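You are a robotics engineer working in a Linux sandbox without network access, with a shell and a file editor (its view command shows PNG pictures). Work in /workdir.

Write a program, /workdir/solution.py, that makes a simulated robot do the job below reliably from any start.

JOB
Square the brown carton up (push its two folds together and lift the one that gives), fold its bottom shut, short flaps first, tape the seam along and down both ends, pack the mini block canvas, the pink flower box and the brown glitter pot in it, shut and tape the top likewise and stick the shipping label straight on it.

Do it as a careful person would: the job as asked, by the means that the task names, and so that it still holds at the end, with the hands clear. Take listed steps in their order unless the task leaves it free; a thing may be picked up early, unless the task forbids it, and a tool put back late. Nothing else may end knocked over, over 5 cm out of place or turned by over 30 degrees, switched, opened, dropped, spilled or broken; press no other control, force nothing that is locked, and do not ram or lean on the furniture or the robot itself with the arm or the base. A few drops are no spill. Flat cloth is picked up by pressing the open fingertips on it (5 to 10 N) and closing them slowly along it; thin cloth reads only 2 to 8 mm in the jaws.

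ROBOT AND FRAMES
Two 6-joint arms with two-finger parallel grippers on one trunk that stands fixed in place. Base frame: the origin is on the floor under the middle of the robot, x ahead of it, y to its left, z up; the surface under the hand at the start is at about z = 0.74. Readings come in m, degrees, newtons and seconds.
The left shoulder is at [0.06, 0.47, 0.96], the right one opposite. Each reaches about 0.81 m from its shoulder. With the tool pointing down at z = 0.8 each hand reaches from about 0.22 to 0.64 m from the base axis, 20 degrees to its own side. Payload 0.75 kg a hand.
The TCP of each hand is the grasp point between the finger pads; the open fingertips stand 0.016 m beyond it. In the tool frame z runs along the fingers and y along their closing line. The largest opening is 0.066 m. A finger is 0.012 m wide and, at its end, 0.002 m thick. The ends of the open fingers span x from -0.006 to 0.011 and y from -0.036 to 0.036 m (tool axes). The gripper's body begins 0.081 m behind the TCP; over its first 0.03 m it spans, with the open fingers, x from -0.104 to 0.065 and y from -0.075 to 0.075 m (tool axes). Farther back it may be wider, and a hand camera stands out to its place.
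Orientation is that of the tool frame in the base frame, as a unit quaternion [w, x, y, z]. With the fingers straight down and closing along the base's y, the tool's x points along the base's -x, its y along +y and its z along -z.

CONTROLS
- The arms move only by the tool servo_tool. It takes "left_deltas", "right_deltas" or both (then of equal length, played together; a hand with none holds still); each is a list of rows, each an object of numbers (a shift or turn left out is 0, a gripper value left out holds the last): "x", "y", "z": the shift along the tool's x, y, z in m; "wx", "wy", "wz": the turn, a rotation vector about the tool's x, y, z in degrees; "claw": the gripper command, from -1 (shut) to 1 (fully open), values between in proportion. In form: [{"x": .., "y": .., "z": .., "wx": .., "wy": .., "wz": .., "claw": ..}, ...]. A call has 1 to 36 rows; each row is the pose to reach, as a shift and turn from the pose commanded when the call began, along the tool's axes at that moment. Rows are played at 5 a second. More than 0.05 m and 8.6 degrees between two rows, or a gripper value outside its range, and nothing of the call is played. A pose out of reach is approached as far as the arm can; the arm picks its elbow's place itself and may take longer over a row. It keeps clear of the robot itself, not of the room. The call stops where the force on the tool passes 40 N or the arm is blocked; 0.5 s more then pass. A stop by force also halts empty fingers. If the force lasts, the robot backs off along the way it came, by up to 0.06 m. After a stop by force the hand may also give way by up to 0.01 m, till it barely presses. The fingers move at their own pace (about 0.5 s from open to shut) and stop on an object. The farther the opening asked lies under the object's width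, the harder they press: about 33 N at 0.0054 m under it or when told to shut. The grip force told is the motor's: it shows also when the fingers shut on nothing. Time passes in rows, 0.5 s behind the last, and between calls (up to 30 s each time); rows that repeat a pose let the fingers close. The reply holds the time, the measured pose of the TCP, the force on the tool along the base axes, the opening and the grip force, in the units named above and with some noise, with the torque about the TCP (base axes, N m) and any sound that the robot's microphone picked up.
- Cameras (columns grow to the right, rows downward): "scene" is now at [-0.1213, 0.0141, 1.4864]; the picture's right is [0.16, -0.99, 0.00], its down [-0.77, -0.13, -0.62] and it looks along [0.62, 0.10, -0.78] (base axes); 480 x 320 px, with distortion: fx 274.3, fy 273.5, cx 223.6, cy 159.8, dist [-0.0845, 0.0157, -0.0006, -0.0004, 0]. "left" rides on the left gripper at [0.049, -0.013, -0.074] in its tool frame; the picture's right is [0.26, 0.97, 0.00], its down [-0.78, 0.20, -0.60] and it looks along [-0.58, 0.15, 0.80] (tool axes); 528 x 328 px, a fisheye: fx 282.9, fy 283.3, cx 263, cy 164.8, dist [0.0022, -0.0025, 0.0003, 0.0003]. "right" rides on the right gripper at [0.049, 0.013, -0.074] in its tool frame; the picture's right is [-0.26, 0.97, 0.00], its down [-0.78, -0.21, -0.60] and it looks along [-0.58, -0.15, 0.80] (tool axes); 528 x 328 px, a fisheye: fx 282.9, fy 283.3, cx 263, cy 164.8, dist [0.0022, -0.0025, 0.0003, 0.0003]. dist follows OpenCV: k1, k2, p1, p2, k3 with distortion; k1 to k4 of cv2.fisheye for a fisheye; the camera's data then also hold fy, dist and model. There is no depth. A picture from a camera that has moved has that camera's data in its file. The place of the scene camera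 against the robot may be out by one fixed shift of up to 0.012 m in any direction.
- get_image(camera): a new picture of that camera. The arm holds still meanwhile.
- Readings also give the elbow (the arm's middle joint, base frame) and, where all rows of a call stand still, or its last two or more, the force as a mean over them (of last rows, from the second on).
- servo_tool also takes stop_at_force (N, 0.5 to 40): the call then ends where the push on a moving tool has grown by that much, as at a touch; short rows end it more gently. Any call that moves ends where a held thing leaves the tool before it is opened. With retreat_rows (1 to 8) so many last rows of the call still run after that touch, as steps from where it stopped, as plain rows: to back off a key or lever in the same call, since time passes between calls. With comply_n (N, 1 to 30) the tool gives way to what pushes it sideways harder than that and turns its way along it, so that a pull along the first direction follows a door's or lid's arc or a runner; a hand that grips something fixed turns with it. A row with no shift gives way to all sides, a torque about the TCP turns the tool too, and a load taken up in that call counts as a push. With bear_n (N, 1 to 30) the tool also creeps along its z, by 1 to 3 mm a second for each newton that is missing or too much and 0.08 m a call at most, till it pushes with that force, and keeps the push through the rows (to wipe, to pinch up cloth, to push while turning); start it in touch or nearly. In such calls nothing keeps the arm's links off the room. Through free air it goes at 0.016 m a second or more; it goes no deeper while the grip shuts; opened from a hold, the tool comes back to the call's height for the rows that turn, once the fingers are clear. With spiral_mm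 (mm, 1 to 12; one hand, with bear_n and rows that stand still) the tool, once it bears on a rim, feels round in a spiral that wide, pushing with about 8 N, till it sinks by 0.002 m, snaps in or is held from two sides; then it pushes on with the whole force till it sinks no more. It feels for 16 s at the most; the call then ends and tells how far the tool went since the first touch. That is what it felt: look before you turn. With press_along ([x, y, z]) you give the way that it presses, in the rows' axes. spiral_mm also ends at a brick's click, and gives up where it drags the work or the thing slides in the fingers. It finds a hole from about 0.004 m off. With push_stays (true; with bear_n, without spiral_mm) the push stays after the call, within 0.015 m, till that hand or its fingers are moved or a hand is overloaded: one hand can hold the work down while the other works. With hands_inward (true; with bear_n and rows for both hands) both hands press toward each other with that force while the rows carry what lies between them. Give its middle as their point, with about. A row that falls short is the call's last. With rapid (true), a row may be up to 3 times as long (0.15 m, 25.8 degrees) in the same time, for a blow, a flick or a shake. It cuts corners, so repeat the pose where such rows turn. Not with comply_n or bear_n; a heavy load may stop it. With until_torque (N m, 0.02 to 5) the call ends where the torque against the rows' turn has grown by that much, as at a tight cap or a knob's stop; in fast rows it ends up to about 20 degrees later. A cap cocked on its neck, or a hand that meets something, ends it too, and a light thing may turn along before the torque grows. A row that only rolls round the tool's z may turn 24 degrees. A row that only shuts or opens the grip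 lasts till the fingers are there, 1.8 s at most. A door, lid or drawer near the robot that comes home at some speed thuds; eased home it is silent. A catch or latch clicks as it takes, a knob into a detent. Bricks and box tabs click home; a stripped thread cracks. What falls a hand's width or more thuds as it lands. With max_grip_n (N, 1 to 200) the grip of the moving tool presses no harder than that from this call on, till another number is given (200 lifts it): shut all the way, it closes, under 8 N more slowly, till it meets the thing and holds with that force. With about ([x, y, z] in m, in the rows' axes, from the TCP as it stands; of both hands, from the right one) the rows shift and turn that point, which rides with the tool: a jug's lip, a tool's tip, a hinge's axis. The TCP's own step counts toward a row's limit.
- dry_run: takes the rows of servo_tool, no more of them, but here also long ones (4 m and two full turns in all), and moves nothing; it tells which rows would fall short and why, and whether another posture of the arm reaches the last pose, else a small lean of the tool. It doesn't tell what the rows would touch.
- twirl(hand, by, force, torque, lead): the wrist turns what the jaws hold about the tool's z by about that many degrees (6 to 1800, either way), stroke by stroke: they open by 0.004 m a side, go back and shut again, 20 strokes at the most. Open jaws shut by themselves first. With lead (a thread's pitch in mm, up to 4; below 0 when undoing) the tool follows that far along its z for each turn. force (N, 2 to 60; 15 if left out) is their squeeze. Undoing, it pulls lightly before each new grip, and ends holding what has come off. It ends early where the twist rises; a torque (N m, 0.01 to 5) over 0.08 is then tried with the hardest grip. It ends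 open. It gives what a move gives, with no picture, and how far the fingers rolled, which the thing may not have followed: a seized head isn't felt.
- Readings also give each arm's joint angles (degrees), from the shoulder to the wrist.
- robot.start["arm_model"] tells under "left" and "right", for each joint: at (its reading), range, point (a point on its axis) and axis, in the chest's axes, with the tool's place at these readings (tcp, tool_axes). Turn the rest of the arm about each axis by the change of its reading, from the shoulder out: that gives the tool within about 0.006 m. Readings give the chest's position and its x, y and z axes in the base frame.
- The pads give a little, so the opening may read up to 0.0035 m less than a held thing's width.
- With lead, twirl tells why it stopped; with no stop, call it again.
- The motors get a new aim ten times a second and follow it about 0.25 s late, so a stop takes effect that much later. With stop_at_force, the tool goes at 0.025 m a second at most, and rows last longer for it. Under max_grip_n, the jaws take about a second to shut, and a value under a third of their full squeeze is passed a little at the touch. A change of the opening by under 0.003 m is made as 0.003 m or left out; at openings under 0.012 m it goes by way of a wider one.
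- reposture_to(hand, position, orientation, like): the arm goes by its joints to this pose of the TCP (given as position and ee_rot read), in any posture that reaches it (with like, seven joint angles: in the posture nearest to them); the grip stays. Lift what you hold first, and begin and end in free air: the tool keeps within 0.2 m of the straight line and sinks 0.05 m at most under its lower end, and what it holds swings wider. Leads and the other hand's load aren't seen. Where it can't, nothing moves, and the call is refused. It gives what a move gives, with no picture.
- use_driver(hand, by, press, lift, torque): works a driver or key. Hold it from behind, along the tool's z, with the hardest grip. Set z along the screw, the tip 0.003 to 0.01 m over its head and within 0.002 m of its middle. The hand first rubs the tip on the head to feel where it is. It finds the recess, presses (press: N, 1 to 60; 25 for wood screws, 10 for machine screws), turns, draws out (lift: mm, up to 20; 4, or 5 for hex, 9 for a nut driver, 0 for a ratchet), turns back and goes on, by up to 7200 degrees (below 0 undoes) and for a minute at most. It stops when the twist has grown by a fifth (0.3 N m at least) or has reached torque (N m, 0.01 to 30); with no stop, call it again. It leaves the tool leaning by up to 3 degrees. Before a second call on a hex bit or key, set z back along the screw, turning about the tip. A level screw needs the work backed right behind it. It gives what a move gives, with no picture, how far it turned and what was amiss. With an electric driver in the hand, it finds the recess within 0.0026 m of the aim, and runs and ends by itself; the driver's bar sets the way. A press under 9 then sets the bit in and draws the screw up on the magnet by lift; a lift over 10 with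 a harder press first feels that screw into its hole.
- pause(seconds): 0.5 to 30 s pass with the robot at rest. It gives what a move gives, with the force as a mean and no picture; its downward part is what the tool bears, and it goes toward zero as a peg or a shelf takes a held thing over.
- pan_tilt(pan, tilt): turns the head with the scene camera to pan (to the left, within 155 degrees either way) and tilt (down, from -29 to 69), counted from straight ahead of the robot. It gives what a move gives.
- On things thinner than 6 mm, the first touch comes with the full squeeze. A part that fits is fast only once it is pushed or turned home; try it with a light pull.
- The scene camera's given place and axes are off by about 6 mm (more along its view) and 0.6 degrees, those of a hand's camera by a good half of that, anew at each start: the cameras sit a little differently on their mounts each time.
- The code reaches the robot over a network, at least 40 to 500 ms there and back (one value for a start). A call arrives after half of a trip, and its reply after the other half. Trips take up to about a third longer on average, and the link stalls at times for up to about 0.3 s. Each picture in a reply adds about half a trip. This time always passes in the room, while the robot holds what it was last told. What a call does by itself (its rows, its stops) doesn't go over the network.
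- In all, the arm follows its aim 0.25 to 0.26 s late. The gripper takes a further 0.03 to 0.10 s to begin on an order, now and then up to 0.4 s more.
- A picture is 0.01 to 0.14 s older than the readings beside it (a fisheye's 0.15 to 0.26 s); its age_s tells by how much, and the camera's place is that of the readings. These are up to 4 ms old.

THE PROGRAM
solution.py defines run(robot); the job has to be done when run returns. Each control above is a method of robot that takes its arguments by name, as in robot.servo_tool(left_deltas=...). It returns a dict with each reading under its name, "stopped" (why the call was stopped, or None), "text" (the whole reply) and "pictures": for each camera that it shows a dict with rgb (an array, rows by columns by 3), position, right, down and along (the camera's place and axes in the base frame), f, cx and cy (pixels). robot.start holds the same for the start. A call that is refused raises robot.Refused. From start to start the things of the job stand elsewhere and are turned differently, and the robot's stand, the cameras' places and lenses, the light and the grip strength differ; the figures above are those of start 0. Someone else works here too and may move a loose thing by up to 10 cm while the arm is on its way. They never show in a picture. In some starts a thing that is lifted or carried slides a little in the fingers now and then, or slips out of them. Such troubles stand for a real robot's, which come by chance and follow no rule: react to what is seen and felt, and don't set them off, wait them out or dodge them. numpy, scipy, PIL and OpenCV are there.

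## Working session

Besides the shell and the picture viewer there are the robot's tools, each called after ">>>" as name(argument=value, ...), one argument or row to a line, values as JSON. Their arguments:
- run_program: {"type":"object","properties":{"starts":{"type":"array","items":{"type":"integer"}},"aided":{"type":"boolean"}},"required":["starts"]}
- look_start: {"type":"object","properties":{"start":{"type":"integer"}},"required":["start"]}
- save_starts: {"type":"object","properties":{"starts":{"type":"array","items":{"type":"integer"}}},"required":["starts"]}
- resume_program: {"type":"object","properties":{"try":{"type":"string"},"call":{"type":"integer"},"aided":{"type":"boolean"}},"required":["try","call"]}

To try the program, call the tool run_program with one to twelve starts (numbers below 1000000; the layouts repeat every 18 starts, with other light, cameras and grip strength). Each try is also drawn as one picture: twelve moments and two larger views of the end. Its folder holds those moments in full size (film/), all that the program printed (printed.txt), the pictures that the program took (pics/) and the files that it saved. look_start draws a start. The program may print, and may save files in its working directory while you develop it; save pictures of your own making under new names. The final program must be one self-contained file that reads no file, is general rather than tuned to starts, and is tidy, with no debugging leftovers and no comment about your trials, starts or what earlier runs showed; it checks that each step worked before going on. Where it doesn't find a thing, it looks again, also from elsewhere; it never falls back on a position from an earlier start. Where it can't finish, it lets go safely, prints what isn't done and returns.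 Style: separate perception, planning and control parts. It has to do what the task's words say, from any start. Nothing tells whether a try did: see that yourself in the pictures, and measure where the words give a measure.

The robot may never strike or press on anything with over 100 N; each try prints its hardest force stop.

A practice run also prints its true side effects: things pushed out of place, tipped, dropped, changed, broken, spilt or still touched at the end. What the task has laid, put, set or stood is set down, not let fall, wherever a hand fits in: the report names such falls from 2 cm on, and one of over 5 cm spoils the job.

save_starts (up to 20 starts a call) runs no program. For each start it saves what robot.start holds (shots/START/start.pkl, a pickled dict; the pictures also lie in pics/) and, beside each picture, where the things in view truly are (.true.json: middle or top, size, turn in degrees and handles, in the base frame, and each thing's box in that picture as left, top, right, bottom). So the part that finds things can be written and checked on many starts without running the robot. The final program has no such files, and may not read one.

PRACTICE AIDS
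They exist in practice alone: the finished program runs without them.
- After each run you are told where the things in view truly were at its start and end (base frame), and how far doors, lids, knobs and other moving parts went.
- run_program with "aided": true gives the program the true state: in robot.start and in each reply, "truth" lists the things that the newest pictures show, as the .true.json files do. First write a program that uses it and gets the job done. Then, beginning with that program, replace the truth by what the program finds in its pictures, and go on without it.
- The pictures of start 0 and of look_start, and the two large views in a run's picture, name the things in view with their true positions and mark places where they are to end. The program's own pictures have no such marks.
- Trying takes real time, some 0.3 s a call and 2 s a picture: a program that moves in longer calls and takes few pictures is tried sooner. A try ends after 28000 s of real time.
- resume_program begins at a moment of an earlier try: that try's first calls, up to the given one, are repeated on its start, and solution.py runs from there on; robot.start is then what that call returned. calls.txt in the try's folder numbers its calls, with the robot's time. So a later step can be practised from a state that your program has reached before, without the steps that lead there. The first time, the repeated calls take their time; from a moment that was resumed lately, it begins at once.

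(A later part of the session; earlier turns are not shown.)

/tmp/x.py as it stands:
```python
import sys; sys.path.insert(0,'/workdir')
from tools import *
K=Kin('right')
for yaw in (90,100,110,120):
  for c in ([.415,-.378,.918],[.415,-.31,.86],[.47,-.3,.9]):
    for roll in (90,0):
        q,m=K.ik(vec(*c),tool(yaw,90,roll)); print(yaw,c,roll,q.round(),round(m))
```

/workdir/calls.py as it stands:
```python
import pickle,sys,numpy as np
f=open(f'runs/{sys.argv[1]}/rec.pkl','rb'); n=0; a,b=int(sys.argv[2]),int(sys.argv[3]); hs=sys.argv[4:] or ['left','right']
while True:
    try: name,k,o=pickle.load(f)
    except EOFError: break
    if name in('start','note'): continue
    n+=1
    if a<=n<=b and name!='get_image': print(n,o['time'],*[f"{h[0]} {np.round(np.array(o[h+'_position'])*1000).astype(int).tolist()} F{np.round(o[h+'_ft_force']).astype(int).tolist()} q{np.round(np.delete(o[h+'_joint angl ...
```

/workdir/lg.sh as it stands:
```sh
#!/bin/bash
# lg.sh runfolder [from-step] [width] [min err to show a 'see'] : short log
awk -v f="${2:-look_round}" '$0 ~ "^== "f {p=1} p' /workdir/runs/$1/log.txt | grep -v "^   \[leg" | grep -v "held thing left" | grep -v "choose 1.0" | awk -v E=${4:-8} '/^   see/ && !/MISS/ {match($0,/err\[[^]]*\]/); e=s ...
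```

```bash
cd /workdir && cat src/sight.py; cat dev/dbg.py dev/x.py
```

```text
# ======================================================================================
# Perception
# ======================================================================================

def ramp(values, low, high):
    return np.clip((values - low) / (high - low), 0, 1)


def sample(image, uv, outside=None):
    border = dict(borderMode=cv2.BORDER_REPLICATE) if outside is None else dict(borderValue=outside)
    return cv2.remap(image, uv[..., 0].astype(np.float32), uv[..., 1].astype(np.float32), cv2.INTER_LINEAR, **border)


def level_grid(centre, half, cell):
    """Points of a level square; rows run along x and columns along y."""
    steps = np.arange(-round(half / cell), round(half / cell) + 1) * cell
    return centre + steps[:, None, None] * X + steps[None, :, None] * Y


def table_colour(views):
    """The colour that a camera gives to the grey table."""
    ground = level_grid(vec(0.48, -0.17, TABLE), 0.36, 0.005)[36:-36]
    logs = np.log(np.vstack([sample(v.rgb, v.project(ground), 0).reshape(-1, 3) for v in views]) + 1.0)
    logs = logs[(logs.min(1) > math.log(60)) & (logs.max(1) < math.log(235))]
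    warmth = logs[:, 0] - logs[:, 2]
    counts, edges = np.histogram(warmth, 40, (-0.8, 1.2))
    counts = np.convolve(counts, [1, 2, 1], "same")
    peaks = [k for k in range(1, 39) if counts[k] >= max(counts[k - 1], counts[k + 1], 0.3 * counts.max())]
    return np.exp(np.median(logs[np.abs(warmth - edges[peaks[0]] - 0.025) < 0.1], axis=0))


class Shot:
    """A picture freed of its colour cast, and how far each pixel looks like one thing or another."""

    GREY = 140.0

    def __init__(self, view, table):
        self.view = view
        self.rgb = cv2.GaussianBlur(view.rgb.astype(np.float32), (0, 0), 0.6) * (self.GREY / table).astype(np.float32)
        logs = np.log(self.rgb + 6)
        self.light = logs.mean(2) - math.log(self.GREY + 6)
        self.warmth = logs[..., 0] - logs[..., 2]
        self.redness = logs[..., 0] - logs[..., 1]
        black = (self.rgb.max(2) < 78) & (np.abs(self.warmth) < 0.38) & (np.abs(self.redness) < 0.22)
        size = 9 if view.fisheye else 3
        black = cv2.morphologyEx(black.astype(np.uint8), cv2.MORPH_OPEN, np.ones((size, size), np.uint8))
        self.known = 1 - cv2.dilate(black, np.ones((3, 3), np.uint8)).astype(np.float32)

    def like(self, colour):
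        """How far each pixel has a colour, from 0 to 1."""
        light, warmth, redness = self.light, self.warmth, self.redness
        if colour == "card":
            return ramp(warmth, 0.25, 0.45) * ramp(redness, 0.6, 0.45)
        if colour == "teal":
            return np.maximum(ramp(warmth, -0.08, -0.22) * ramp(redness, -0.05, -0.2), 0.5 * ramp(redness - 0.6 * warmth, 0.02, 0.08))
        if colour == "pink":
            pink = ramp(redness - 0.4 * warmth, 0.01, 0.05) * ramp(warmth, 0.55, 0.4) * ramp(warmth, -0.05, 0.03)
            return np.maximum(pink, ramp(light, 0.2, 0.35) * (1.0 if self.view.fisheye else 0.5))
        if colour == "orange":
            return ramp(redness - 0.35 * warmth, 0.04, 0.1) * ramp(warmth, 0.45, 0.65) * ramp(redness, 0.7, 0.55)
        if colour == "red":
            return ramp(redness - 0.5 * warmth, 0.1, 0.3) * ramp(redness, 0.3, 0.5)
        if colour == "board":
            return cv2.morphologyEx(ramp(light, 0.15, 0.3), cv2.MORPH_CLOSE, np.ones((21, 21), np.uint8))
        return ramp(light, -0.5, 0.3) if self.view.fisheye else ramp(light, 0.1, 0.35)

    def unmasked(self):
        """The same shot with its black parts, mostly the robot's own, taken as seen."""
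        shot = copy.copy(self)
        shot.known = np.ones_like(self.known)
        return shot


def hulls(view, solids):
    """For each convex solid the indices, among all their vertices, of its outline as the camera sees it."""
    c = (np.vstack(solids) - view.p) @ view.R
    flat = (c[:, :2] / np.maximum(c[:, 2:], 0.01)).astype(np.float32)
    starts = np.cumsum([0] + [len(solid) for solid in solids])
    return [a + cv2.convexHull(flat[a:b], returnPoints=False)[:, 0] for a, b in zip(starts, starts[1:])], flat


def outline(view, solids):
    """Samples of the joint outline of convex solids, as weights of their vertices; and the same a little farther on."""
    rings, flat = hulls(view, solids)
    first, second = np.concatenate(rings), np.concatenate([np.roll(ring, -1) for ring in rings])
    uv = view.project(np.vstack(solids))
    counts = np.clip(np.round(np.linalg.norm(uv[second] - uv[first], axis=1) / (8 if view.fisheye else 3)), 0, 60).astype(int)
    counts[(counts == 0) & (np.arange(len(counts)) % 2 == 0)] = 1
    edge = np.repeat(np.arange(len(counts)), counts)
    t = np.concatenate([(np.arange(n) + 0.5) / n for n in counts if n])
    mix = np.eye(len(flat))[first[edge]] * (1 - t[:, None]) + np.eye(len(flat))[second[edge]] * t[:, None]
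    step = (np.eye(len(flat))[second[edge]] - np.eye(len(flat))[first[edge]]) * 0.01
    c = (mix @ np.vstack(solids) - view.p) @ view.R
    beyond = c[:, :2] / np.maximum(c[:, 2:], 0.01) + unit(flat[second] - flat[first])[edge][:, ::-1] * (1, -1) * 3 / view.f[0]
    free = c[:, 2] > 0.03
    for ring in rings:
        side, to = flat[np.roll(ring, -1)] - flat[ring], beyond[:, None] - flat[ring]
        free &= (side[:, 0] * to[..., 1] - side[:, 1] * to[..., 0]).min(1) < 0
    return mix[free], (mix + step)[free]


def profiles(view, points, ahead, reach):
    """Pixels of points on an edge, the edge's outward normals, and offsets along these with their pixels."""
    uv = view.project(points)
    normal = unit(view.project(ahead) - uv)[:, ::-1] * (1, -1)
    offsets = np.arange(-reach - 3, reach + 3.01, 0.5)
    return uv, normal, offsets, uv[:, None] + normal[:, None] * offsets[:, None]


def peak_of(scores, offsets):
    """Where each row of scores is highest, between its samples."""
    k = np.clip(scores.argmax(1), 1, scores.shape[1] - 2)
    a, b, c = (scores[np.arange(len(k)), k + d] for d in (-1, 0, 1))
    return offsets[k] + np.clip((c - a) / (4 * np.maximum(2 * b - a - c, 1e-6)), -0.5, 0.5)


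def along_edge(image, grid, normal):
    tangent = normal[:, None, ::-1] * (-1, 1)
    return sum(sample(image, grid + tangent * k) for k in (-1.5, 0, 1.5)) / 3


def watch_outline(shot, likeness, model, place=None):
    """An observer of the outline of the solids model(x), as seen from the view place(x)."""
    place = place or (lambda x: shot.view)

    def observe(x, reach):
        view, solids = place(x), model(x)
        mix, ahead = outline(view, solids)
        if not len(mix):
            return lambda x: np.zeros(0)
        uv, normal, offsets, grid = profiles(view, mix @ np.vstack(solids), ahead @ np.vstack(solids), reach)
        box = np.ones((1, 6), np.float32) / 6
        like = cv2.filter2D(along_edge(likeness, grid, normal), -1, box, anchor=(0, 0))
        clear = cv2.erode(sample(shot.known, grid, 0), np.ones((1, 11), np.uint8))[:, 6:-6] > 0.5
        score = (like[:, :-12] - like[:, 7:-5]) * clear * (1 - 0.4 * (offsets[6:-6] / reach) ** 2)
        rough = offsets[6:-6][score.argmax(1)]
        colours = along_edge(shot.rgb, grid, normal)
        change = np.linalg.norm(colours[:, 2:] - colours[:, :-2], axis=2)
        found = peak_of(change * ramp(np.abs(offsets[1:-1] - rough[:, None]), 3.0, 1.5), offsets[1:-1])
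        ok = score.max(1) > 0.3
        target, normal, mix = (uv + normal * found[:, None])[ok], normal[ok], mix[ok]
        return lambda x: ((place(x).project(mix @ np.vstack(model(x))) - target) * normal).sum(1)
    return observe


def watch_creases(shot, model, place):
    """An observer of the thin dark lines model(x) on card."""
    t = np.linspace(0.05, 0.95, 18)[:, None, None]

    def points(x, more=0.0):
        lines = model(x)
        return (lines[:, 0] + (lines[:, 1] - lines[:, 0]) * (t + more)).reshape(-1, 3)

    def observe(x, reach):
        uv, normal, offsets, grid = profiles(place(x), points(x), points(x, 0.01), reach + 1)
        light, card = along_edge(shot.light, grid, normal), sample(shot.like("card") * shot.known, grid, 0)
        even = (np.minimum(card[:, 16:], card[:, :-16]) > 0.8) & (np.abs(light[:, 16:] - light[:, :-16]) < 0.12)
        score = ((light[:, 16:] + light[:, :-16]) / 2 - light[:, 8:-8]) * even
        ok = (score.max(1) > 0.03) & (reach < 20)
        target = uv + normal * peak_of(score, offsets[8:-8])[:, None]
        return lambda x: ((place(x).project(points(x)) - target) * normal).sum(1)[ok]
    return observe


def adjust(observers, spread, reaches):
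    """The parameters, about zero with this spread, that suit the observers best; and the errors left, in pixels."""
    spread = np.asarray(spread, float)
    x = np.zeros(len(spread))
    for reach in reaches:
        measures = [observe(x, reach) for observe in observers]

        def errors(x):
            return np.concatenate([measure(x) for measure in measures])

        r = errors(x)
        J = np.column_stack([(errors(x + dx) - r) / 1e-3 for dx in np.diag(spread) * 1e-3])
        step, scale = np.zeros(len(x)), max(0.6, reach / 5)
        for _ in range(8):
            w = 1 / (scale ** 2 + (r + J @ step) ** 2) / 8
            step = -np.linalg.solve(J.T @ (J * w[:, None]) + np.eye(len(x)), J.T @ (w * r) + x / spread)
        x = x + step * spread
    return x, np.abs(errors(x))


def search(shot, thing, span, turns, ring=0.016):
    """The thing, shifted by up to span and turned by one of turns, where it fits best; and how well, at most 1."""
    view, best = shot.view, (thing, -1.0)
    centre = np.vstack(thing.solids()).mean(0)
    cell = 0.004 if span > 0.05 or thing.colour == "card" else 0.002

    def cast(solid):
        return view.p + (solid - view.p) * ((centre[2] - view.p[2]) / np.minimum(solid[:, 2:] - view.p[2], -0.02))

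    shadows = [[cast(solid) - centre for solid in thing.nudged((0, 0, turn)).solids()] for turn in turns]
    n = math.ceil((min(0.6, max(np.abs(solid).max() for solids in shadows for solid in solids)) + ring) / cell)
    m = round(span / cell)
    signed = sample((2 * shot.like(thing.colour) - 1) * shot.known, view.project(level_grid(centre, (n + m) * cell, cell)), 0)
    kernel = cv2.getStructuringElement(cv2.MORPH_ELLIPSE, (2 * round(ring / cell) + 1,) * 2)
    for turn, solids in zip(turns, shadows):
        mask = np.zeros((2 * n + 1, 2 * n + 1), np.uint8)
        for solid in solids:
            cv2.fillConvexPoly(mask, cv2.convexHull(np.round((solid[:, 1::-1] / cell + n) * 16).astype(np.int32)), 1, shift=4)
        around = cv2.dilate(mask, kernel) - mask
        template = (0.6 * mask / mask.sum() - 0.4 * around / max(1, around.sum())).astype(np.float32)
        _, score, _, (j, i) = cv2.minMaxLoc(cv2.matchTemplate(signed.astype(np.float32), template, cv2.TM_CCORR))
        if score > best[1]:
            best = thing.nudged(((i - m) * cell, (j - m) * cell, turn)), score
    return best


def locate(shot, thing, span, turn):
    """The thing as a shot shows it, within span and turn of where it was thought to be; and how well it fits."""
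    if isinstance(thing, Label):
        shot = shot.unmasked()
    if isinstance(thing, Item) and thing.round:
        turn = 0
    if span > 0.04:
        thing, _ = search(shot, thing, span, np.linspace(-turn, turn, 2 * math.ceil(turn / 8) + 1))
        span, turn = 0.02, min(turn, 8)
    thing, score = search(shot, thing, span, np.linspace(-turn, turn, 2 * math.ceil(turn / 3) + 1))
    observer = watch_outline(shot, shot.like(thing.colour), lambda x: thing.nudged(x).solids())
    spread = (0.01, 0.01, 4, 8) if isinstance(thing, Carton) and thing.up == "back" else (0.01, 0.01, 4)
    x, _ = adjust([observer], spread, (8, 5, 3) if shot.view.fisheye else (4, 3, 2))
    return thing.nudged(x), score


def silhouette(view, solids):
    mask = np.zeros(view.rgb.shape[:2], np.int16)
    for solid in solids:
        cv2.fillConvexPoly(mask, cv2.convexHull(np.round(view.project(solid) * 16).astype(np.int32)), 1, shift=4)
    return mask


def favours(shot, thing, rival):
    """How far a shot shows a thing rather than its rival, from -1 to 1, judged by where the two differ."""
    weights = (silhouette(shot.view, thing.solids()) - silhouette(shot.view, rival.solids())) * shot.known
    return (weights * (2 * shot.like(thing.colour) - 1)).sum() / (np.abs(weights).sum() + 20)


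def short_flap_angle(shot, carton, side):
    """How far an upper short flap is folded in, by where its edge stands out against the far long flap; 0 if nowhere."""
    angles, radii = np.arange(15, 130, 3.0), np.linspace(0.04, 0.072, 9)
    reach = np.array([Z * cos(angle) - carton.along * side * sin(angle) for angle in angles])
    corner = carton.at(side * (END - BOARD / 2), FLANK - 2 * BOARD, SHORT_HINGE)
    light = np.median(sample(shot.light, shot.view.project(corner + reach[:, None] * radii[:, None])), axis=1)
    rise = np.exp(light[6:] - light.max()) - np.exp(light[:-6] - light.max())
    return angles[3:-3][rise.argmax()] if rise.max() > 0.08 else 0.0


def gun_slip(shot, hand, slip):
    """How the gun has slipped in a hand with this pose: arguments for Gun.held, which were slip before."""
    def gun(slip, shift=ZERO):
        return Gun.held(*slip).placed(hand.p + shift, hand.R)

    for rival in itertools.product(np.arange(0, 0.045, 0.008), (0, 10, 20, 30), [slip[2]]):
        if favours(shot, gun(rival), gun(slip)) > 0.35:
            slip = vec(*rival)
    observer = watch_outline(shot, shot.like("red"), lambda x: gun(slip + x[:3], x[3:]).solids())
    return slip + adjust([observer], (0.01, 1.5, 3, 0.002, 0.002, 0.002), (6, 4, 3, 2))[0][:3]


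def taped(shot, points, across):
    """For each of the points on the carton, whether it is more orange than the card on both sides of it."""
    def warmth(offsets):
        return np.median(sample(shot.warmth, shot.view.project(points[:, None] + np.outer(offsets, across))), axis=1)

    side = np.linspace(0.042, 0.06, 5)
    return warmth(np.linspace(-0.012, 0.012, 7)) - (warmth(side) + warmth(-side)) / 2


def area_inside(shot, carton, colour):
    """How much of a level just above the open carton's floor shows a colour, in square metres."""
    cell = 0.002
    grid = np.array([[carton.at(s, n, 0.035 - LID) for n in np.arange(-0.075, 0.075, cell)] for s in np.arange(-0.1, 0.1, cell)])
    return sample(shot.like(colour) * shot.known, shot.view.project(grid), 0).sum() * cell ** 2


def watch_fingers(shots, place):
    """An observer of the open fingertips, which are the one thing that is dark in all of a hand's shots."""
    finger = np.array([(x, y, 0.016) for x in (0.0084, -0.0013) for y in (0.033, 0.035)]
                      + [(x, y, -0.012) for x, wide in ((0.0144, 0.0455), (-0.0112, 0.0475)) for y in (0.0356, wide)])
    view = copy.copy(shots[0].view)
    view.rgb = np.sort([shot.view.rgb for shot in shots], axis=0)[-2]
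    shot = Shot(view, np.full(3, Shot.GREY)).unmasked()
    return watch_outline(shot, ramp(shot.light, -0.4, -0.8), lambda x: [finger, finger * (1, -1, 1)], place)


def calibrate(flat, scene, shots):
    """Finds how the arms' joints and the cameras are off, from pictures of the flat carton.

    Returns the arms as they truly are, the error of the scene camera, and the share of the edges that fit.
    """
    def watch(shot, place):
        return [watch_outline(shot, shot.like("card"), lambda x: flat.nudged(x).solids(), place),
                watch_creases(shot, lambda x: flat.nudged(x).creases(), place)]

    def arm(hand, x):
        return Arm(hand, x[9:24] if hand == "left" else x[24:])

    def placing(method, hand):
        return lambda x: method(arm(hand, x))

    observers = watch(scene, lambda x: scene.view.moved(x[3:9]))
    spread = [0.02, 0.02, 2] + [0.008] * 3 + [0.012] * 3
    for hand in HANDS:
        observers += [watch_fingers(shots[hand], placing(shots[hand][0].view.in_hand, hand))] * 3
        for shot in shots[hand]:
            observers += watch(shot, placing(shot.view.on_arm, hand))
        spread += [1.5] * 3 + [4] * 3 + [0.003] * 6 + [0.006] * 3
    x, errors = adjust(observers, spread, (45, 36, 28, 20, 14, 9, 6, 4, 3, 3, 2))
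    return {hand: arm(hand, x) for hand in HANDS}, x[3:9], np.mean(errors < 1)
import pickle, builtins, time, traceback, base64, zlib
np.set_printoptions(precision=3, suppress=True, linewidth=220)
_LOG = open("log.txt", "w")
def log(*a):
    builtins.print(*a, file=_LOG, flush=True)
class Rec:
    """wraps the robot, records all replies"""
    def __init__(self, robot):
        self.r = robot; self.start = robot.start; self.Refused = robot.Refused
        self.f = open("rec.pkl", "wb"); self.n = 0; self.T = {t['name']: t for t in robot.start.get('truth') or []}; self.last={}
        pickle.dump(("start", {}, robot.start), self.f)
    def __getattr__(self, name):
        fn = getattr(self.r, name)
        def call(**k):
            out = fn(**k); self.n += 1
            if name=='get_image': self.last={t['name']: t for t in out.get('truth') or []}
            self.T.update({t['name']: t for t in out.get('truth') or []})
            o = dict(out)
            if name != 'get_image': o.pop('pictures', None)
            pickle.dump((name, {a: v for a, v in k.items() if 'deltas' not in a}, o), self.f); self.f.flush()
            if out.get('stopped') or 'out of reach' in out['text']: log('   !! call', self.n, 'STOP', (out.get('stopped') or 'short')[:110])
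            return out
        return call
    def note(self, *a):
        pickle.dump(("note", {}, a), self.f); self.f.flush()
def st(b, tag="", hands=HANDS):
    s = f"   [{tag}] t={b.now['time']:.0f} n={b.robot.n}"
    for h in hands:
        p, R = b.where(h)[:2]; a = b.aim(h)
        s += f" | {h[0]} {p} e{np.round((p-a[0])*1000)} r{angle_between(R,a[1]):.1f} F{np.round(b.now[h+'_ft_force'])} g{b.gap(h)}"
    log(s, b.heard)
LOCAL={'':(0,-.08175,0),' back wall':(0,.08175,0),' left wall':(.11175,0,0),' right wall':(-.11175,0,0)}
PIV={}
for e,u in (('bottom',-1),('top',1)):
    PIV.update({f' front {e} flap':(0,-.08175,u*.0555),f' back {e} flap':(0,.08175,u*.0555),f' left {e} flap':(.11175,0,u*.052),f' right {e} flap':(-.11175,0,u*.052)})
def truebox(T):
    A,B=[],[]; s=''
    for n,t in sorted(T.items()):
        k=n.replace('brown carton','')
        if k in LOCAL: A.append(LOCAL[k]); B.append(t['centre'])
        if k in PIV and 'pivot' in t: A.append(PIV[k]); B.append(t['pivot'])
        if 'now' in t and abs(t['now'])>6: s+=f" {''.join(w[0] if w!='bottom' else 'B' for w in k.split())}={t['now']:.0f}"
    if len(A)<3: return None,None,s
    A,B=np.array(A),np.array(B)
    M=Rotation.align_vectors(B-B.mean(0),A-A.mean(0))[0].as_matrix()
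    return B.mean(0)-M@A.mean(0),M,s
def against(T,name,a):
    t=T.get({GUN:'red tape gun',LEAFLET:'carton leaflet'}.get(name,name)); s=''
    if isinstance(a,Carton):
        c,M,s=truebox(T)
        if c is None: return s
        yaw=bearing(M[:,0]); s=f' tilt{angle_between(rot(Z,wrap(a.yaw-yaw))@M,a.axes):.0f}'+s
    elif not t: return ''
    elif isinstance(a,Flat): c,yaw=np.array(t['centre'])+.08*heading(t['yaw']),t['yaw']+180; c[2]=TABLE
    else:
        c,yaw=np.array(t['centre']),t['yaw']+(0 if name==GUN else 90)
        if name in ITEMS: c[2]=t['foot_top_z'][0]
        if name==LEAFLET: c=at_height(c-heading(yaw)*.0965,TABLE)
    return f" err{np.round((a.p-c)*1000)} {0 if getattr(a,'round',0) else wrap(a.yaw-yaw,180):.0f}"+s
_locate=locate
def locate(shot,thing,*a,**k):
    out=_locate(shot,thing,*a,**k); locate.last=(thing,out,shot.view.fisheye); return out
_best_hug=best_hug
def best_hug(pl,c,up,site):
    t0=time.time(); v,a=_best_hug(pl,c,up,site); log('   hug',up,f'suit{suitability(pl,a[0],site):.1f}',round(v,2),a[0].p[:2],round(a[0].yaw),a[1:],f'{time.time()-t0:.0f}s'); return v,a
_taped=taped
def taped(*a):
    v=_taped(*a); log('   tape',np.round(v*100).astype(int)); return v
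_area=area_inside
def area_inside(sh,c,col):
    log('   inside',{k:round(_area(sh,c,k)*1e4) for k in('teal','pink','orange')}); return _area(sh,c,col)
class Dev(Job):
    loud=False
    def spot(self,name,shot,*a,**k):
        out=super().spot(name,shot,*a,**k); old,(t,sc),fe=locate.last; self.bot.robot.note('spot',name,type(old).__name__,tuple(old),tuple(t),sc)
        log(f"   see n={self.bot.robot.n} {name[-6:]}{'*' if fe else ''} {t.p[:2]} {t.yaw:.0f} s{sc:.2f}"+against(self.bot.robot.last,name,t)+('' if out else ' MISS'))
        return out
    def true_held(self):
        P=self.bot.where('right'); g=self.bot.robot.last.get('red tape gun')
        if not g: return None
        c=P.R.T@(g['centre']-P.p); d=P.R.T@(np.array(g['centre'])-g['handles'][0])
        return Gun(c,tool(0,math.degrees(math.atan2(d[2],-d[0]))).T)
    def look_at_gun(self):
        ok=super().look_at_gun(); a=self.true_held()
        if a: self.bot.robot.note('held',tuple(a),tuple(self.bot.where('right'))[:2])
        log('   gun slip',np.round(self.slip*(1000,1,1)),a and f"true lean {math.degrees(math.atan2(a.R[2,0],-a.R[0,0]))-35:.0f} {np.round((a.R.T@a.p+Gun.GRIP)*1000)}"); return ok
    def sure(self,a,b):
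        v=super().sure(a,b); log(f'   sure {v:.2f}',truebox(self.bot.robot.last)[2]); return v
    def recognise(self,*c):
        super().recognise(*c); t=self.carton; log(f"   recognised n={self.bot.robot.n} {getattr(t,'up','flat')} {t.p[:2]} {t.yaw:.0f} a{getattr(t,'angle',0):.0f}"+against(self.bot.robot.last,CARTON,t))
    def recover(self):
        import sys; e=sys.exc_info()[1]; log(f'TROUBLE n={self.bot.robot.n} t={self.bot.now["time"]:.0f}',e); print('trouble:',str(e)[:60]); super().recover(); log(f'   recovered n={self.bot.robot.n}')
    def roll(self,places,*a):
        h=super().roll(places,*a); P=self.bot.where('right'); c=self.carton; r=P.p+P.R@Gun.held(*self.slip).at(Gun.ROLLER)-c.at(0,0,LID)
        log('   roll',np.round(places[-1],3),'->',np.round(vec(r@c.along,r@np.cross(c.along,Z),r[2])*1000),np.round(self.bot.now['right_ft_force']),h.replace('heard: ',' ')); return h
    def follow(self,plan,**k):
        for i,l in enumerate(plan):
            super().follow([l],**k)
            if self.loud: st(self.bot,f'leg{i}',list(l.ways))
    def choose(self,options,make,ignore=()):
        options=list(options)
        t0=time.time(); v,a=self.planner.best(options,make,ignore); log('   choose',round(v,2),[x.p[:2].tolist()+[round(x.yaw)] if hasattr(x,'yaw') else x for x in a],f'{time.time()-t0:.0f}s')
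        return super().choose([(0,*a)],make,ignore)
    def make_room(self):
        if BLOB and getattr(self,'roomy',0): return
        super().make_room(); self.roomy=1; self.save('open')
    def peek(self,tag='',cam='scene'):
        self.bot.picture(cam); c,M,s=truebox(self.bot.robot.last); log('   peek',tag,c,s)
    def save(self,tag):
        d={k:v for k,v in vars(self).items() if k not in('bot','planner') and not callable(v)}
        def enc(v): return {k:enc(x) for k,x in v.items()} if isinstance(v,dict) else [enc(x) for x in v] if isinstance(v,list) else ('@',type(v).__name__,tuple(v)) if hasattr(v,'_fields') else v
        pickle.dump(dict(n=self.bot.robot.n+BASE,vars=enc(d),obst=list(self.planner.things),arms={h:np.r_[a.offset,a.shoulder-Arm(h).shoulder,a.mount] for h,a in self.bot.arms.items()}),open(f'state_{tag}.pkl','wb'))
    def restore(self,blob):
        S=pickle.loads(zlib.decompress(base64.b64decode(blob)))
        def dec(v): return {k:dec(x) for k,x in v.items()} if isinstance(v,dict) else [dec(x) for x in v] if isinstance(v,list) else globals()[v[1]](*v[2]) if isinstance(v,tuple) and v and isinstance(v[0],str) and v[0]=='@' else v
        vars(self).update(dec(S['vars'])); self.bot.arms.update({h:Arm(h,e) for h,e in S['arms'].items()})
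        for n,t in self.things.items():
            if n in S['obst']: self.note(n,t)
    def do(self,*names):
        for n in names:
            n,*arg=n.split(':'); tag=n+''.join('_'+a.split()[-1] for a in arg); tag+='2'*(tag in self.save.__func__.__dict__); self.save.__func__.__dict__[tag]=1
            self.save(tag); log(f"== {tag} t={self.bot.now['time']:.0f} n={self.bot.robot.n}")
            try: self.attempt(getattr(self,n),*arg)
            except Trouble as e: log('GAVE UP',e); print('GAVE UP',n); return
            except Exception: log(traceback.format_exc()); print('CRASH',n); return
        self.save('end'); log(f"== end t={self.bot.now['time']:.0f} n={self.bot.robot.n}")
BASE=0; BLOB=None
def start(robot):
    j=Dev(Rec(robot))
    if BLOB: j.restore(BLOB)
    return j
ALL=['look_round','square','turn_up:bottom','fold_short_flaps','fold_long_flaps','tape','turn_up:top']+['pack:'+n for n in ITEMS]+['fold_short_flaps','fold_long_flaps','tape','take_label','stick_label']
def tp(j,tag=''):
    j.bot.picture('scene'); T=j.bot.robot.T; c,M,s=truebox(j.bot.robot.last); g=T['red tape gun']; P=j.bot.where('right')
    G=Gun.held(*j.slip).placed(P.p,P.R); d=np.array(g['centre'])-g['handles'][0]; d0=G.R@vec(.087,.0184,0)
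    R=rot(unit(np.cross(d0,d)),math.degrees(math.acos(min(1,unit(d0)@unit(d)))))@G.R
    r=np.array(g['centre'])+R@Gun.ROLLER-c; a=M[:,0]
    log('   TP',tag,'box',np.round(c*1000),f'yaw{bearing(a):.1f} up{np.round(M[:2,2]*57)} roller',np.round(vec(r@a,r@np.cross(a,Z),r[2]-LID)*1000),f'tilt{math.degrees(math.asin(-R[2,0])):.0f} |d|{np.linalg.norm(d)*1000:.0f}',' '.join(w for w in s.split() if 'tf' in w),j.bot.listen())
def sq(j,tag=''):
    j.bot.picture('scene'); T=j.bot.robot.last; w=T.get('brown carton back wall'); r=T.get('brown carton'); o=''
    for h in HANDS:
        o+=f" | {h[0]} e{np.round((j.bot.where(h).p-j.bot.aim(h).p)*1000)}"
    log('  SQ',tag,'a',w and round(180-w['now']),r and np.round(np.array(r['centre'])*1000),r and r['yaw'],o)
def slow(j,plan,every=2,tag=''):
    for k,l in enumerate(plan):
        n=max(map(len,l.ways.values()))
        for i in range(0,n,every):
            Job.follow(j,[Leg({h:P[i:i+every] for h,P in l.ways.items()},dict(l.pace,hold=0))],lenient=True); j.bot.picture('scene'); c,M,s=truebox(j.bot.robot.last)
            log(f'  {tag}{k}.{i}',None if c is None else f'{np.round(c*1000)} y{bearing(M[:,0]):.0f} up{np.round(M[:2,2]*57)}',s,*[f"|{h[0]} e{np.round((j.bot.where(h).p-j.bot.aim(h).p)*1000)}" for h in l.ways])
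TRIES=2
def run(robot):
    j=start(robot); j.do(*ALL)
```

```bash
cd /workdir && cat src/route.py src/bot.py
```

```text
# ======================================================================================
# Planning: reach, clearance and routes
# ======================================================================================

PALM = np.vstack([Block.spanning(low, high).points(0.026) for low, high in (
    ((-0.023, -0.075, -0.10), (0.023, 0.075, -0.075)),  # rail
    ((0.038, -0.025, -0.095), (0.063, 0.025, -0.072)),  # camera
    ((-0.12, -0.026, -0.14), (-0.065, 0.026, -0.095)),  # bracket
    ((-0.04, -0.026, -0.2), (0.02, 0.026, -0.125)))])  # body
FINGER = np.array([(0.0065, 0.001, 0.015), (-0.003, 0.001, 0.015), (0.002, 0.008, 0.0), (0.002, 0.014, -0.018),
                   (0.014, 0.004, -0.018), (-0.015, 0.004, -0.018), (0, 0.023, -0.04), (0.03, 0.01, -0.055),
                   (-0.031, 0.01, -0.058), (0, 0.038, -0.057)])
HOME = {"left": Pose(vec(0.30, 0.30, 1.0), tool(-25, 20)), "right": Pose(vec(0.32, -0.50, 1.02), tool(0, 20))}

# The joint angles along a way, how far they stay inside their ranges (degrees) and how far the arm stays off things (m).
Track = namedtuple("Track", "joints margin clearance")

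# A plan is a list of legs: for each hand that moves its poses, which the hands pass in step; and how fast.
Leg = namedtuple("Leg", "ways pace")


def leg(left=None, right=None, **pace):
    return Leg({hand: way if isinstance(way, list) else [way] for hand, way in zip(HANDS, (left, right)) if way}, pace)


def both(way_of, **pace):
    return leg(way_of("left"), way_of("right"), **pace)


def joined(plan):
    ways = {hand: [pose for part in plan for pose in part.ways.get(hand, [])] for hand in HANDS}
    return {hand: poses for hand, poses in ways.items() if poses}


def looking(hand, eye, target, roll=0.0):
    """The pose in which the hand's camera is at eye and has the target just beyond the fingertips."""
    d = unit(target - eye)
    sight = unit(vec(-0.42, 0.14 * SIDE[hand], 0.9))
    R = tool(bearing(d), math.degrees(math.acos(-d[2])), roll) @ rot(np.cross(sight, Z), math.degrees(math.acos(sight[2])))
    return tip_at(eye, R, (0.049, -0.013 * SIDE[hand], -0.074), OPEN)


def joint_line(start, end, count=41):
    """A line between two postures on which the forearm rolls only while the wrist is bent."""
    t = np.linspace(0, 1, count)
    line = start + (end - start) * t[:, None]
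    if np.abs(line[:, 4]).max() < 20 and abs(end[3] - start[3]) > 10:
        line[:, 4] += np.copysign(25, line[count // 2, 4]) * np.sin(np.pi * t)
    rolled = np.cumsum(np.clip(np.abs(line[:, 4]) - 6, 0.01, 20) * (t > 0))
    lag = (rolled / rolled[-1] - t) * (end[3] - start[3])
    line[:, 3] += lag
    line[:, 5] = np.clip(line[:, 5] - lag, -172, 172)
    line[[0, -1]] = start, end
    return line


class Planner:
    """Knows what stands where, and judges ways for the hands by their reach and their clearance."""

    def __init__(self, arms):
        self.arms = arms
        self.load = {hand: np.zeros((0, 3)) for hand in HANDS}
        self.things = {"table": [Block.spanning((0, -2, 0), (2, 2, TABLE))],
                       "platform": [Block.spanning((-1, -2, 0), (0.2, 2, 0.83))]}

    def blocks(self, ignore=()):
        return [block for name, blocks in self.things.items() if name not in ignore for block in blocks]

    def room(self, points, ignore=()):
        return min(block.distance(points).min() for block in self.blocks(ignore))

    def body(self, hand, q, gap):
        """Points of the hand, its load and the forearm, and how thick they are there."""
        p, R, joints, _ = self.arms[hand].chain(q)
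        finger = FINGER + Y * gap / 2
        points = p + np.vstack([PALM, finger, finger * (1, -1, 1), self.load[hand]]) @ R.T
        forearm = np.linspace(joints[3], joints[2], 8)
        return np.vstack([points, forearm]), np.r_[np.zeros(len(points)), np.full(8, 0.035)]

    def clearance(self, hand, line, gaps, ignore=(), other=None):
        """How near the arm comes to things, and to the other arm if its body is given, along a line of postures."""
        bodies = [self.body(hand, q, gap) for q, gap in zip(line, np.broadcast_to(gaps, len(line)))]
        points, thick = np.vstack([b[0] for b in bodies]), np.concatenate([b[1] for b in bodies])
        least = min((block.distance(points) - thick).min() for block in self.blocks(ignore))
        if other is not None:
            least = min(least, (cdist(points, other[0]) - thick[:, None] - other[1]).min() - 0.012)
        return least

    def track(self, hand, poses, now=None, ignore=None):
        """The better posture for passing through the poses; things are minded, but for the ignored, if any are named."""
        arm, tracks = self.arms[hand], []
        gap, places, gaps = OPEN, [], []
        for a, b in zip(poses[:1] + poses, poses):
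            gap, n = gap if b.gap is None else b.gap, pieces(a, b, 0.02, 5)
            places += [between(a, b, (k + 1) / n) for k in range(n)]
            gaps += [gap] * n
        first = arm.ik(*places[0])
        for q in (first, arm.flipped(first)):
            line, margin = [], 1e3
            for place in places:
                last, q = q, arm.ik(*place, q)
                margin = min(margin, arm.margin(q), 45 - np.abs(q - last).max())
                line.append(q)
            tracks.append(Track(line, margin, 1.0))
        best = max(tracks, key=lambda t: min(t.margin, 12) - 0.03 * abs(t.joints[0][3])
                   - (0 if now is None else 0.01 * np.abs(t.joints[0] - now).max()))
        if ignore is None or best.margin < 0:
            return best
        return best._replace(clearance=self.clearance(hand, best.joints, gaps, ignore))

    def worth(self, plan, ignore=(), floor=-np.inf):
        """1 for a plan with room to spare; below 0 for one that is out of reach or runs into something."""
        value = 1.0
        for hand, poses in joined(plan).items():
            track = self.track(hand, poses, ignore=ignore)
            value = min(value, (track.margin - 2) / 10, (track.margin - 2) / 3, track.clearance / 0.012)
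            if value <= floor:
                break
        return value

    def best(self, options, make, ignore=()):
        """Of the options (cost, arguments for make), the one whose plan is worth most: its worth and its arguments."""
        chosen, top = None, -np.inf
        for cost, *arguments in sorted(options, key=lambda option: option[0]):
            if 1 - cost <= top + 0.05:
                break
            value = self.worth(make(*arguments), ignore, top + cost)
            if value - cost > top:
                chosen, top = (value, arguments), value - cost
        return chosen

    def route(self, hand, start, end, gap, other):
        """Postures to pass on the way between two others, so as to keep off things and off the other arm."""
        arm = self.arms[hand]

        def beside(q):
            p, R = arm.fk(q)
            near = [arm.ik(p + by, R, q) for by in (Z * 0.07, Z * 0.04 - R[:, 2] * 0.08, Z * 0.15, Z * 0.12 - R[:, 2] * 0.12)]
            return [[]] + [[v] for v in near if arm.margin(v) > 3 and np.abs(v - q).max() < 70]

        def leg(a, b):
            key = a.tobytes() + b.tobytes()
            if key not in known:
                known[key] = self.clearance(hand, joint_line(a, b, 21), gap, other=other)
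            return known[key]

        known, chosen, top = {}, None, -np.inf
        home = arm.ik(*HOME[hand][:2])
        high = arm.ik(HOME[hand].p + Z * 0.12, HOME[hand].R)
        wanted = min(0.025, self.clearance(hand, [start, end], gap, other=other) - 0.002)
        for middle, first, last in itertools.product(([], [home], [high]), beside(start), beside(end)):
            stops = [start] + first + middle + last + [end]
            least = np.inf
            for a, b in zip(stops, stops[1:]):
                least = min(least, leg(a, b))
                if least <= top:
                    break
            if least > top:
                chosen, top = stops[1:], least
            if top >= wanted:
                break
        return chosen
# ======================================================================================
# Control
# ======================================================================================

class Bot:
    """Moves the hands through true poses in the base frame, making up for the give, sag and friction of the joints."""
    GIVE = vec(0.8, 0.29, 0.3, 1.0, 1.3, 5.4)  # degrees for each N m
    SAG = vec(0, 0.156, 0.12, 0.6, 0.45, 0)
    FRICTION = vec(0.17, 0.08, 0.33, 0.15, 0.17, 0.12)  # degrees
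    LOADED_FRICTION = vec(0, 0.1, 0, 0, 0, 0)

    def __init__(self, robot):
        self.robot = robot
        self.now = dict(robot.start)
        self.plain = {hand: Arm(hand) for hand in HANDS}  # the arms as the robot takes them to be
        self.arms = dict(self.plain)
        self.heard = ""
        self.command, self.goal, self.slide, self.push, self.burden = {}, {}, {}, {}, {}
        for hand in HANDS:
            self.bear(hand)
            self.resync(hand)

    def bear(self, hand, weight=0.0, centre=ZERO, contact=ZERO):
        """Tells what the hand holds: its weight, its centre and the point that pushes (tool axes)."""
        self.burden[hand] = weight, centre, contact

    def readings(self, hand):
        """The joint readings, made finer by the reading of the tool's pose."""
        near = vec(*self.now[hand + "_joint angles"])[[0, 1, 3, 4, 5, 6]]
        w, x, y, z = self.now[hand + "_ee_rot"]
        q = self.plain[hand].ik(vec(*self.now[hand + "_position"]), Rotation.from_quat([x, y, z, w]).as_matrix(), near)
        return q if np.abs(q - near).max() < 0.5 else near

    def where(self, hand):
        return Pose(*self.arms[hand].fk(self.readings(hand) + self.arms[hand].offset))

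    def posture(self, hand):
        """The true joint angles that the arm aims at."""
        return self.goal[hand] + self.arms[hand].offset

    def aim(self, hand):
        return Pose(*self.arms[hand].fk(self.posture(hand)), None, self.push[hand])

    def gap(self, hand):
        return self.now[hand + "_finger_gap"]

    def listen(self):
        """What was heard since the last time of asking."""
        heard, self.heard = self.heard, ""
        return heard

    def resync(self, hand):
        """Works out the commanded joint angles from the readings and the load on the motors."""
        arm, q = self.arms[hand], self.readings(hand)
        _, _, points, axes = arm.chain(q)
        load = np.r_[np.cross(axes, points[3] - points)[:3] @ self.now[hand + "_ft_force"],
                     axes[3:] @ self.now[hand + "_ft_torque"]]
        self.command[hand] = q - self.GIVE * load - self.SAG * arm.weight(q)
        self.goal[hand], self.slide[hand], self.push[hand] = q, np.zeros(6), ZERO

    def commands(self, hand, rows):
        """For each row: the joint command, its goal, the way that the joints slide and the push."""
        arm, last, slide, out = self.arms[hand], self.goal[hand], self.slide[hand], []
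        held, centre, contact = self.burden[hand]
        for q, _, push in rows:
            q = q - arm.offset
            p, R, points, axes = arm.chain(q)
            effort = np.cross(axes, p + R @ contact - points) @ push + np.cross(axes, p + R @ centre - points) @ Z * held
            weight = arm.weight(q)
            slide, last = np.clip(slide + (q - last) / 0.2, -1, 1), q
            friction = slide * (self.FRICTION + self.LOADED_FRICTION * abs(weight))
            out.append((q - self.SAG * weight + self.GIVE * effort + friction, q, slide, push))
        return out

    def call(self, name, **arguments):
        try:
            reply = getattr(self.robot, name)(**arguments)
        except self.robot.Refused as refusal:
            raise Trouble(f"the robot refused {name}: {refusal}") from refusal
        self.heard += "".join(line for line in reply["text"].splitlines() if line.startswith("heard"))
        self.now.update(reply)

    def picture(self, camera):
        self.call("get_image", camera=camera)
        return View(self.now["pictures"][camera], self.readings(camera) if camera in HANDS else None)

    @staticmethod
    def delta(origin, pose, gap):
        values = np.r_[origin[1].T @ (pose[0] - origin[0]), np.degrees(rotvec(origin[1].T @ pose[1]))]
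        row = dict(zip(("x", "y", "z", "wx", "wy", "wz"), map(float, values)))
        return row if gap is None else dict(row, claw=float(np.clip(2 * gap / OPEN - 1, -1, 1)))

    def play(self, rows, lenient=False, **options):
        """rows: for each hand a list of (true joint angles, gap, push). Returns why it stopped, or None.

        If lenient, it goes on when something springs out of the fingers.
        """
        commands = {hand: self.commands(hand, r) for hand, r in rows.items()}
        poses = {hand: [self.plain[hand].fk(c[0]) for c in commands[hand]] for hand in rows}
        total, i, escapes = max(map(len, rows.values())), 0, 0
        while i < total:
            origin = {hand: self.plain[hand].fk(self.command[hand]) for hand in rows}
            deltas, served, j = {hand: [] for hand in rows}, [], i
            while j < total and len(served) < 30:
                if j > i and any(angle_between(origin[hand][1], poses[hand][j][1]) > 115 for hand in rows):
                    break
                legs = {hand: (poses[hand][j - 1] if j > i else origin[hand], poses[hand][j]) for hand in rows}
                n = max(pieces(a, b, 0.049, 8.4) for a, b in legs.values())
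                for hand, (a, b) in legs.items():
                    deltas[hand] += [self.delta(origin[hand], between(a, b, (k + 1) / n), rows[hand][j][1]) for k in range(n)]
                served += [j] * n
                j += 1
            self.call("servo_tool", **{hand + "_deltas": d for hand, d in deltas.items()}, **options)
            why = self.now["stopped"] or ("a row fell short" if "out of reach" in self.now["text"] else None)
            if why:
                for hand in HANDS if self.now["stopped"] else rows:
                    self.resync(hand)
                escape = re.search(r"row (\d+).*left the tool", why)
                if not (lenient and escape and escapes < 12):
                    return why
                i, escapes = min(served[int(escape[1]) - 1] + 1, total - 1), escapes + 1
                continue
            for hand in rows:
                self.command[hand], self.goal[hand], self.slide[hand], self.push[hand] = commands[hand][j - 1]
            i = j
        return None

    def move(self, step=0.027, turn=6.0, hold=0, lenient=False, **ways):
        """ways: for each hand a pose or a list of poses, joined by straight lines; the hands keep in step."""
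        ways = {hand: [self.aim(hand)] + (way if isinstance(way, list) else [way]) for hand, way in ways.items()}
        rows = {hand: [] for hand in ways}
        last = {hand: self.posture(hand) for hand in ways}
        for k in range(1, max(map(len, ways.values()))):
            n = max(max(pieces(w[k - 1], w[k], step, turn), math.ceil(np.linalg.norm(w[k].push - w[k - 1].push) / 3))
                    for w in ways.values())
            t, dt = 0.0, 1 / n
            while t < 1 - 1e-6:
                u = min(t + dt, 1.0)
                q = {hand: self.arms[hand].ik(*between(w[k - 1], w[k], u), last[hand]) for hand, w in ways.items()}
                if max(np.abs(q[hand] - last[hand]).max() for hand in ways) > 10 and dt > 0.1 / n:
                    dt /= 2
                    continue
                for hand, w in ways.items():
                    if self.arms[hand].margin(q[hand]) < min(-2, self.arms[hand].margin(last[hand]) - 0.1):
                        raise Trouble(f"the {hand} hand does not reach {np.round(w[k].p, 2)}")
                    rows[hand].append((q[hand], w[k].gap, w[k - 1].push * (1 - u) + w[k].push * u))
                last, t, dt = q, u, min(2 * dt, 1 / n)
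        return self.play({hand: r + r[-1:] * hold for hand, r in rows.items()}, lenient)

    def shift(self, hand, *offsets, **pace):
        return self.move(**{hand: [shifted(self.aim(hand), by) for by in offsets]}, **pace)

    def grip(self, hand, gap, rows=3, force=200):
        return self.play({hand: [(self.posture(hand), gap, self.push[hand])] * rows}, max_grip_n=force)

    def travel(self, hand, stops, gap, pace=1.0, hold=2):
        """Goes by the joints through the given postures."""
        stops = [self.posture(hand)] + list(stops)
        rows = []
        for start, end in zip(stops, stops[1:]):
            line = joint_line(start, end)
            poses = [self.arms[hand].fk(q) for q in line]
            cost = [max(0.01, np.linalg.norm(b[0] - a[0]) / 0.04, np.abs(dq).max() / 8, angle_between(a[1], b[1]) / 7.5)
                    for a, b, dq in zip(poses, poses[1:], np.diff(line, axis=0))]
            spent = np.r_[0, np.cumsum(cost)] / pace
            for mark in np.linspace(0, spent[-1], math.ceil(spent[-1]) + 1)[1:]:
                rows.append((vec(*(np.interp(mark, spent, angles) for angles in line.T)), gap, ZERO))
        why = self.play({hand: rows + rows[-1:] * hold})
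        miss = self.readings(hand) - self.goal[hand]
        if not why and np.abs(miss).max() < 3:  # in free air a miss shows that the command is not quite the one reckoned
            self.command[hand] = self.command[hand] + 0.3 * miss
        return why

    def swing_to(self, hand, q):
        """Has the robot itself take the arm to a posture, for where rows cannot lead it."""
        read = q - self.arms[hand].offset
        p, R = self.plain[hand].fk(read)
        x, y, z, w = Rotation.from_matrix(R).as_quat()
        self.call("reposture_to", hand=hand, position=p.tolist(), orientation=[w, x, y, z],
                  like=np.insert(read, 2, 0).tolist())
        self.resync(hand)
```

```bash
cd /workdir && ./lg.sh 104_start0 pack_canvas 170 | head -40; python3 calls.py 104_start0 320 345 right | cut -c1-220
```

```text
== pack_canvas t=611 n=308
TROUBLE n=342 t=671 the right hand does not get to [0.35 0.09 0.86]
 recovered n=343
 inside {'teal': 0, 'pink': 1, 'orange': 3}
 see n=370 carton [0.369 -0.175] 91 s0.64 err[-21 14 2] -6 tilt0 bw=92 fBf=90 lBf=95 lw=88 rBf=96 rw=88
 !! call 373 STOP row 6 (right hand): the force on the tool passed its limit at 44 N
TROUBLE n=373 t=727 stop
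 recovered n=379
GAVE UP stop
320 627.5 r [322 -503 1019] F[8 0 2] q[-11 -32 130 5 60 -16] g66 
321 629.0 r [322 -503 1019] F[8 0 1] q[-11 -32 130 5 60 -16] g66 
322 631.8 r [322 -503 1019] F[8 -1 2] q[-11 -32 130 5 60 -16] g66 
324 636.7 r [287 16 857] F[0 3 4] q[68 39 72 -10 64 69] g66 
326 638.3 r [330 13 802] F[-5 -10 3] q[64 46 68 -11 59 66] g66 
327 639.9 r [329 12 767] F[0 2 4] q[64 50 70 -11 54 67] g66 
328 645.7 r [329 10 763] F[-2 -7 3] q[64 50 70 -11 55 68] g0 
329 647.5 r [329 10 763] F[-3 -5 3] q[64 50 70 -12 55 68] g66 
330 648.9 r [331 14 838] F[0 1 -7] q[64 43 67 -10 64 65] g66 
331 653.7 r [322 -503 1018] F[7 0 3] q[-11 -31 130 5 61 -15] g66 
333 658.7 r [329 54 935] F[11 27 3] q[66 52 32 -10 91 60] g66 
334 659.5 r [330 54 944] F[-10 -20 -6] q[66 52 29 -10 93 60] g66 
335 661.6 r [331 54 928] F[11 28 1] q[66 53 31 -10 91 60] g66 
336 662.4 r [331 53 934] F[-2 -6 -4] q[66 53 30 -10 92 60] g66 
337 664.4 r [337 52 933] F[12 27 2] q[65 53 30 -10 92 60] g66 
338 665.3 r [334 53 932] F[9 20 2] q[66 53 30 -10 92 60] g66 
339 667.3 r [331 52 932] F[13 26 2] q[66 53 30 -10 93 60] g66 
340 668.1 r [332 52 932] F[-1 -4 -4] q[66 53 30 -10 93 60] g66 
341 670.1 r [335 54 935] F[13 27 2] q[66 53 30 -10 92 60] g66 
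342 670.9 r [334 52 934] F[-4 -9 -5] q[66 53 31 -10 92 60] g66 
343 675.4 r [321 -499 1018] F[7 0 4] q[-10 -32 130 5 61 -14] g66 
345 679.4 r [352 -191 996] F[-9 -6 -4] q[33 18 82 23 94 -66] g66 
```

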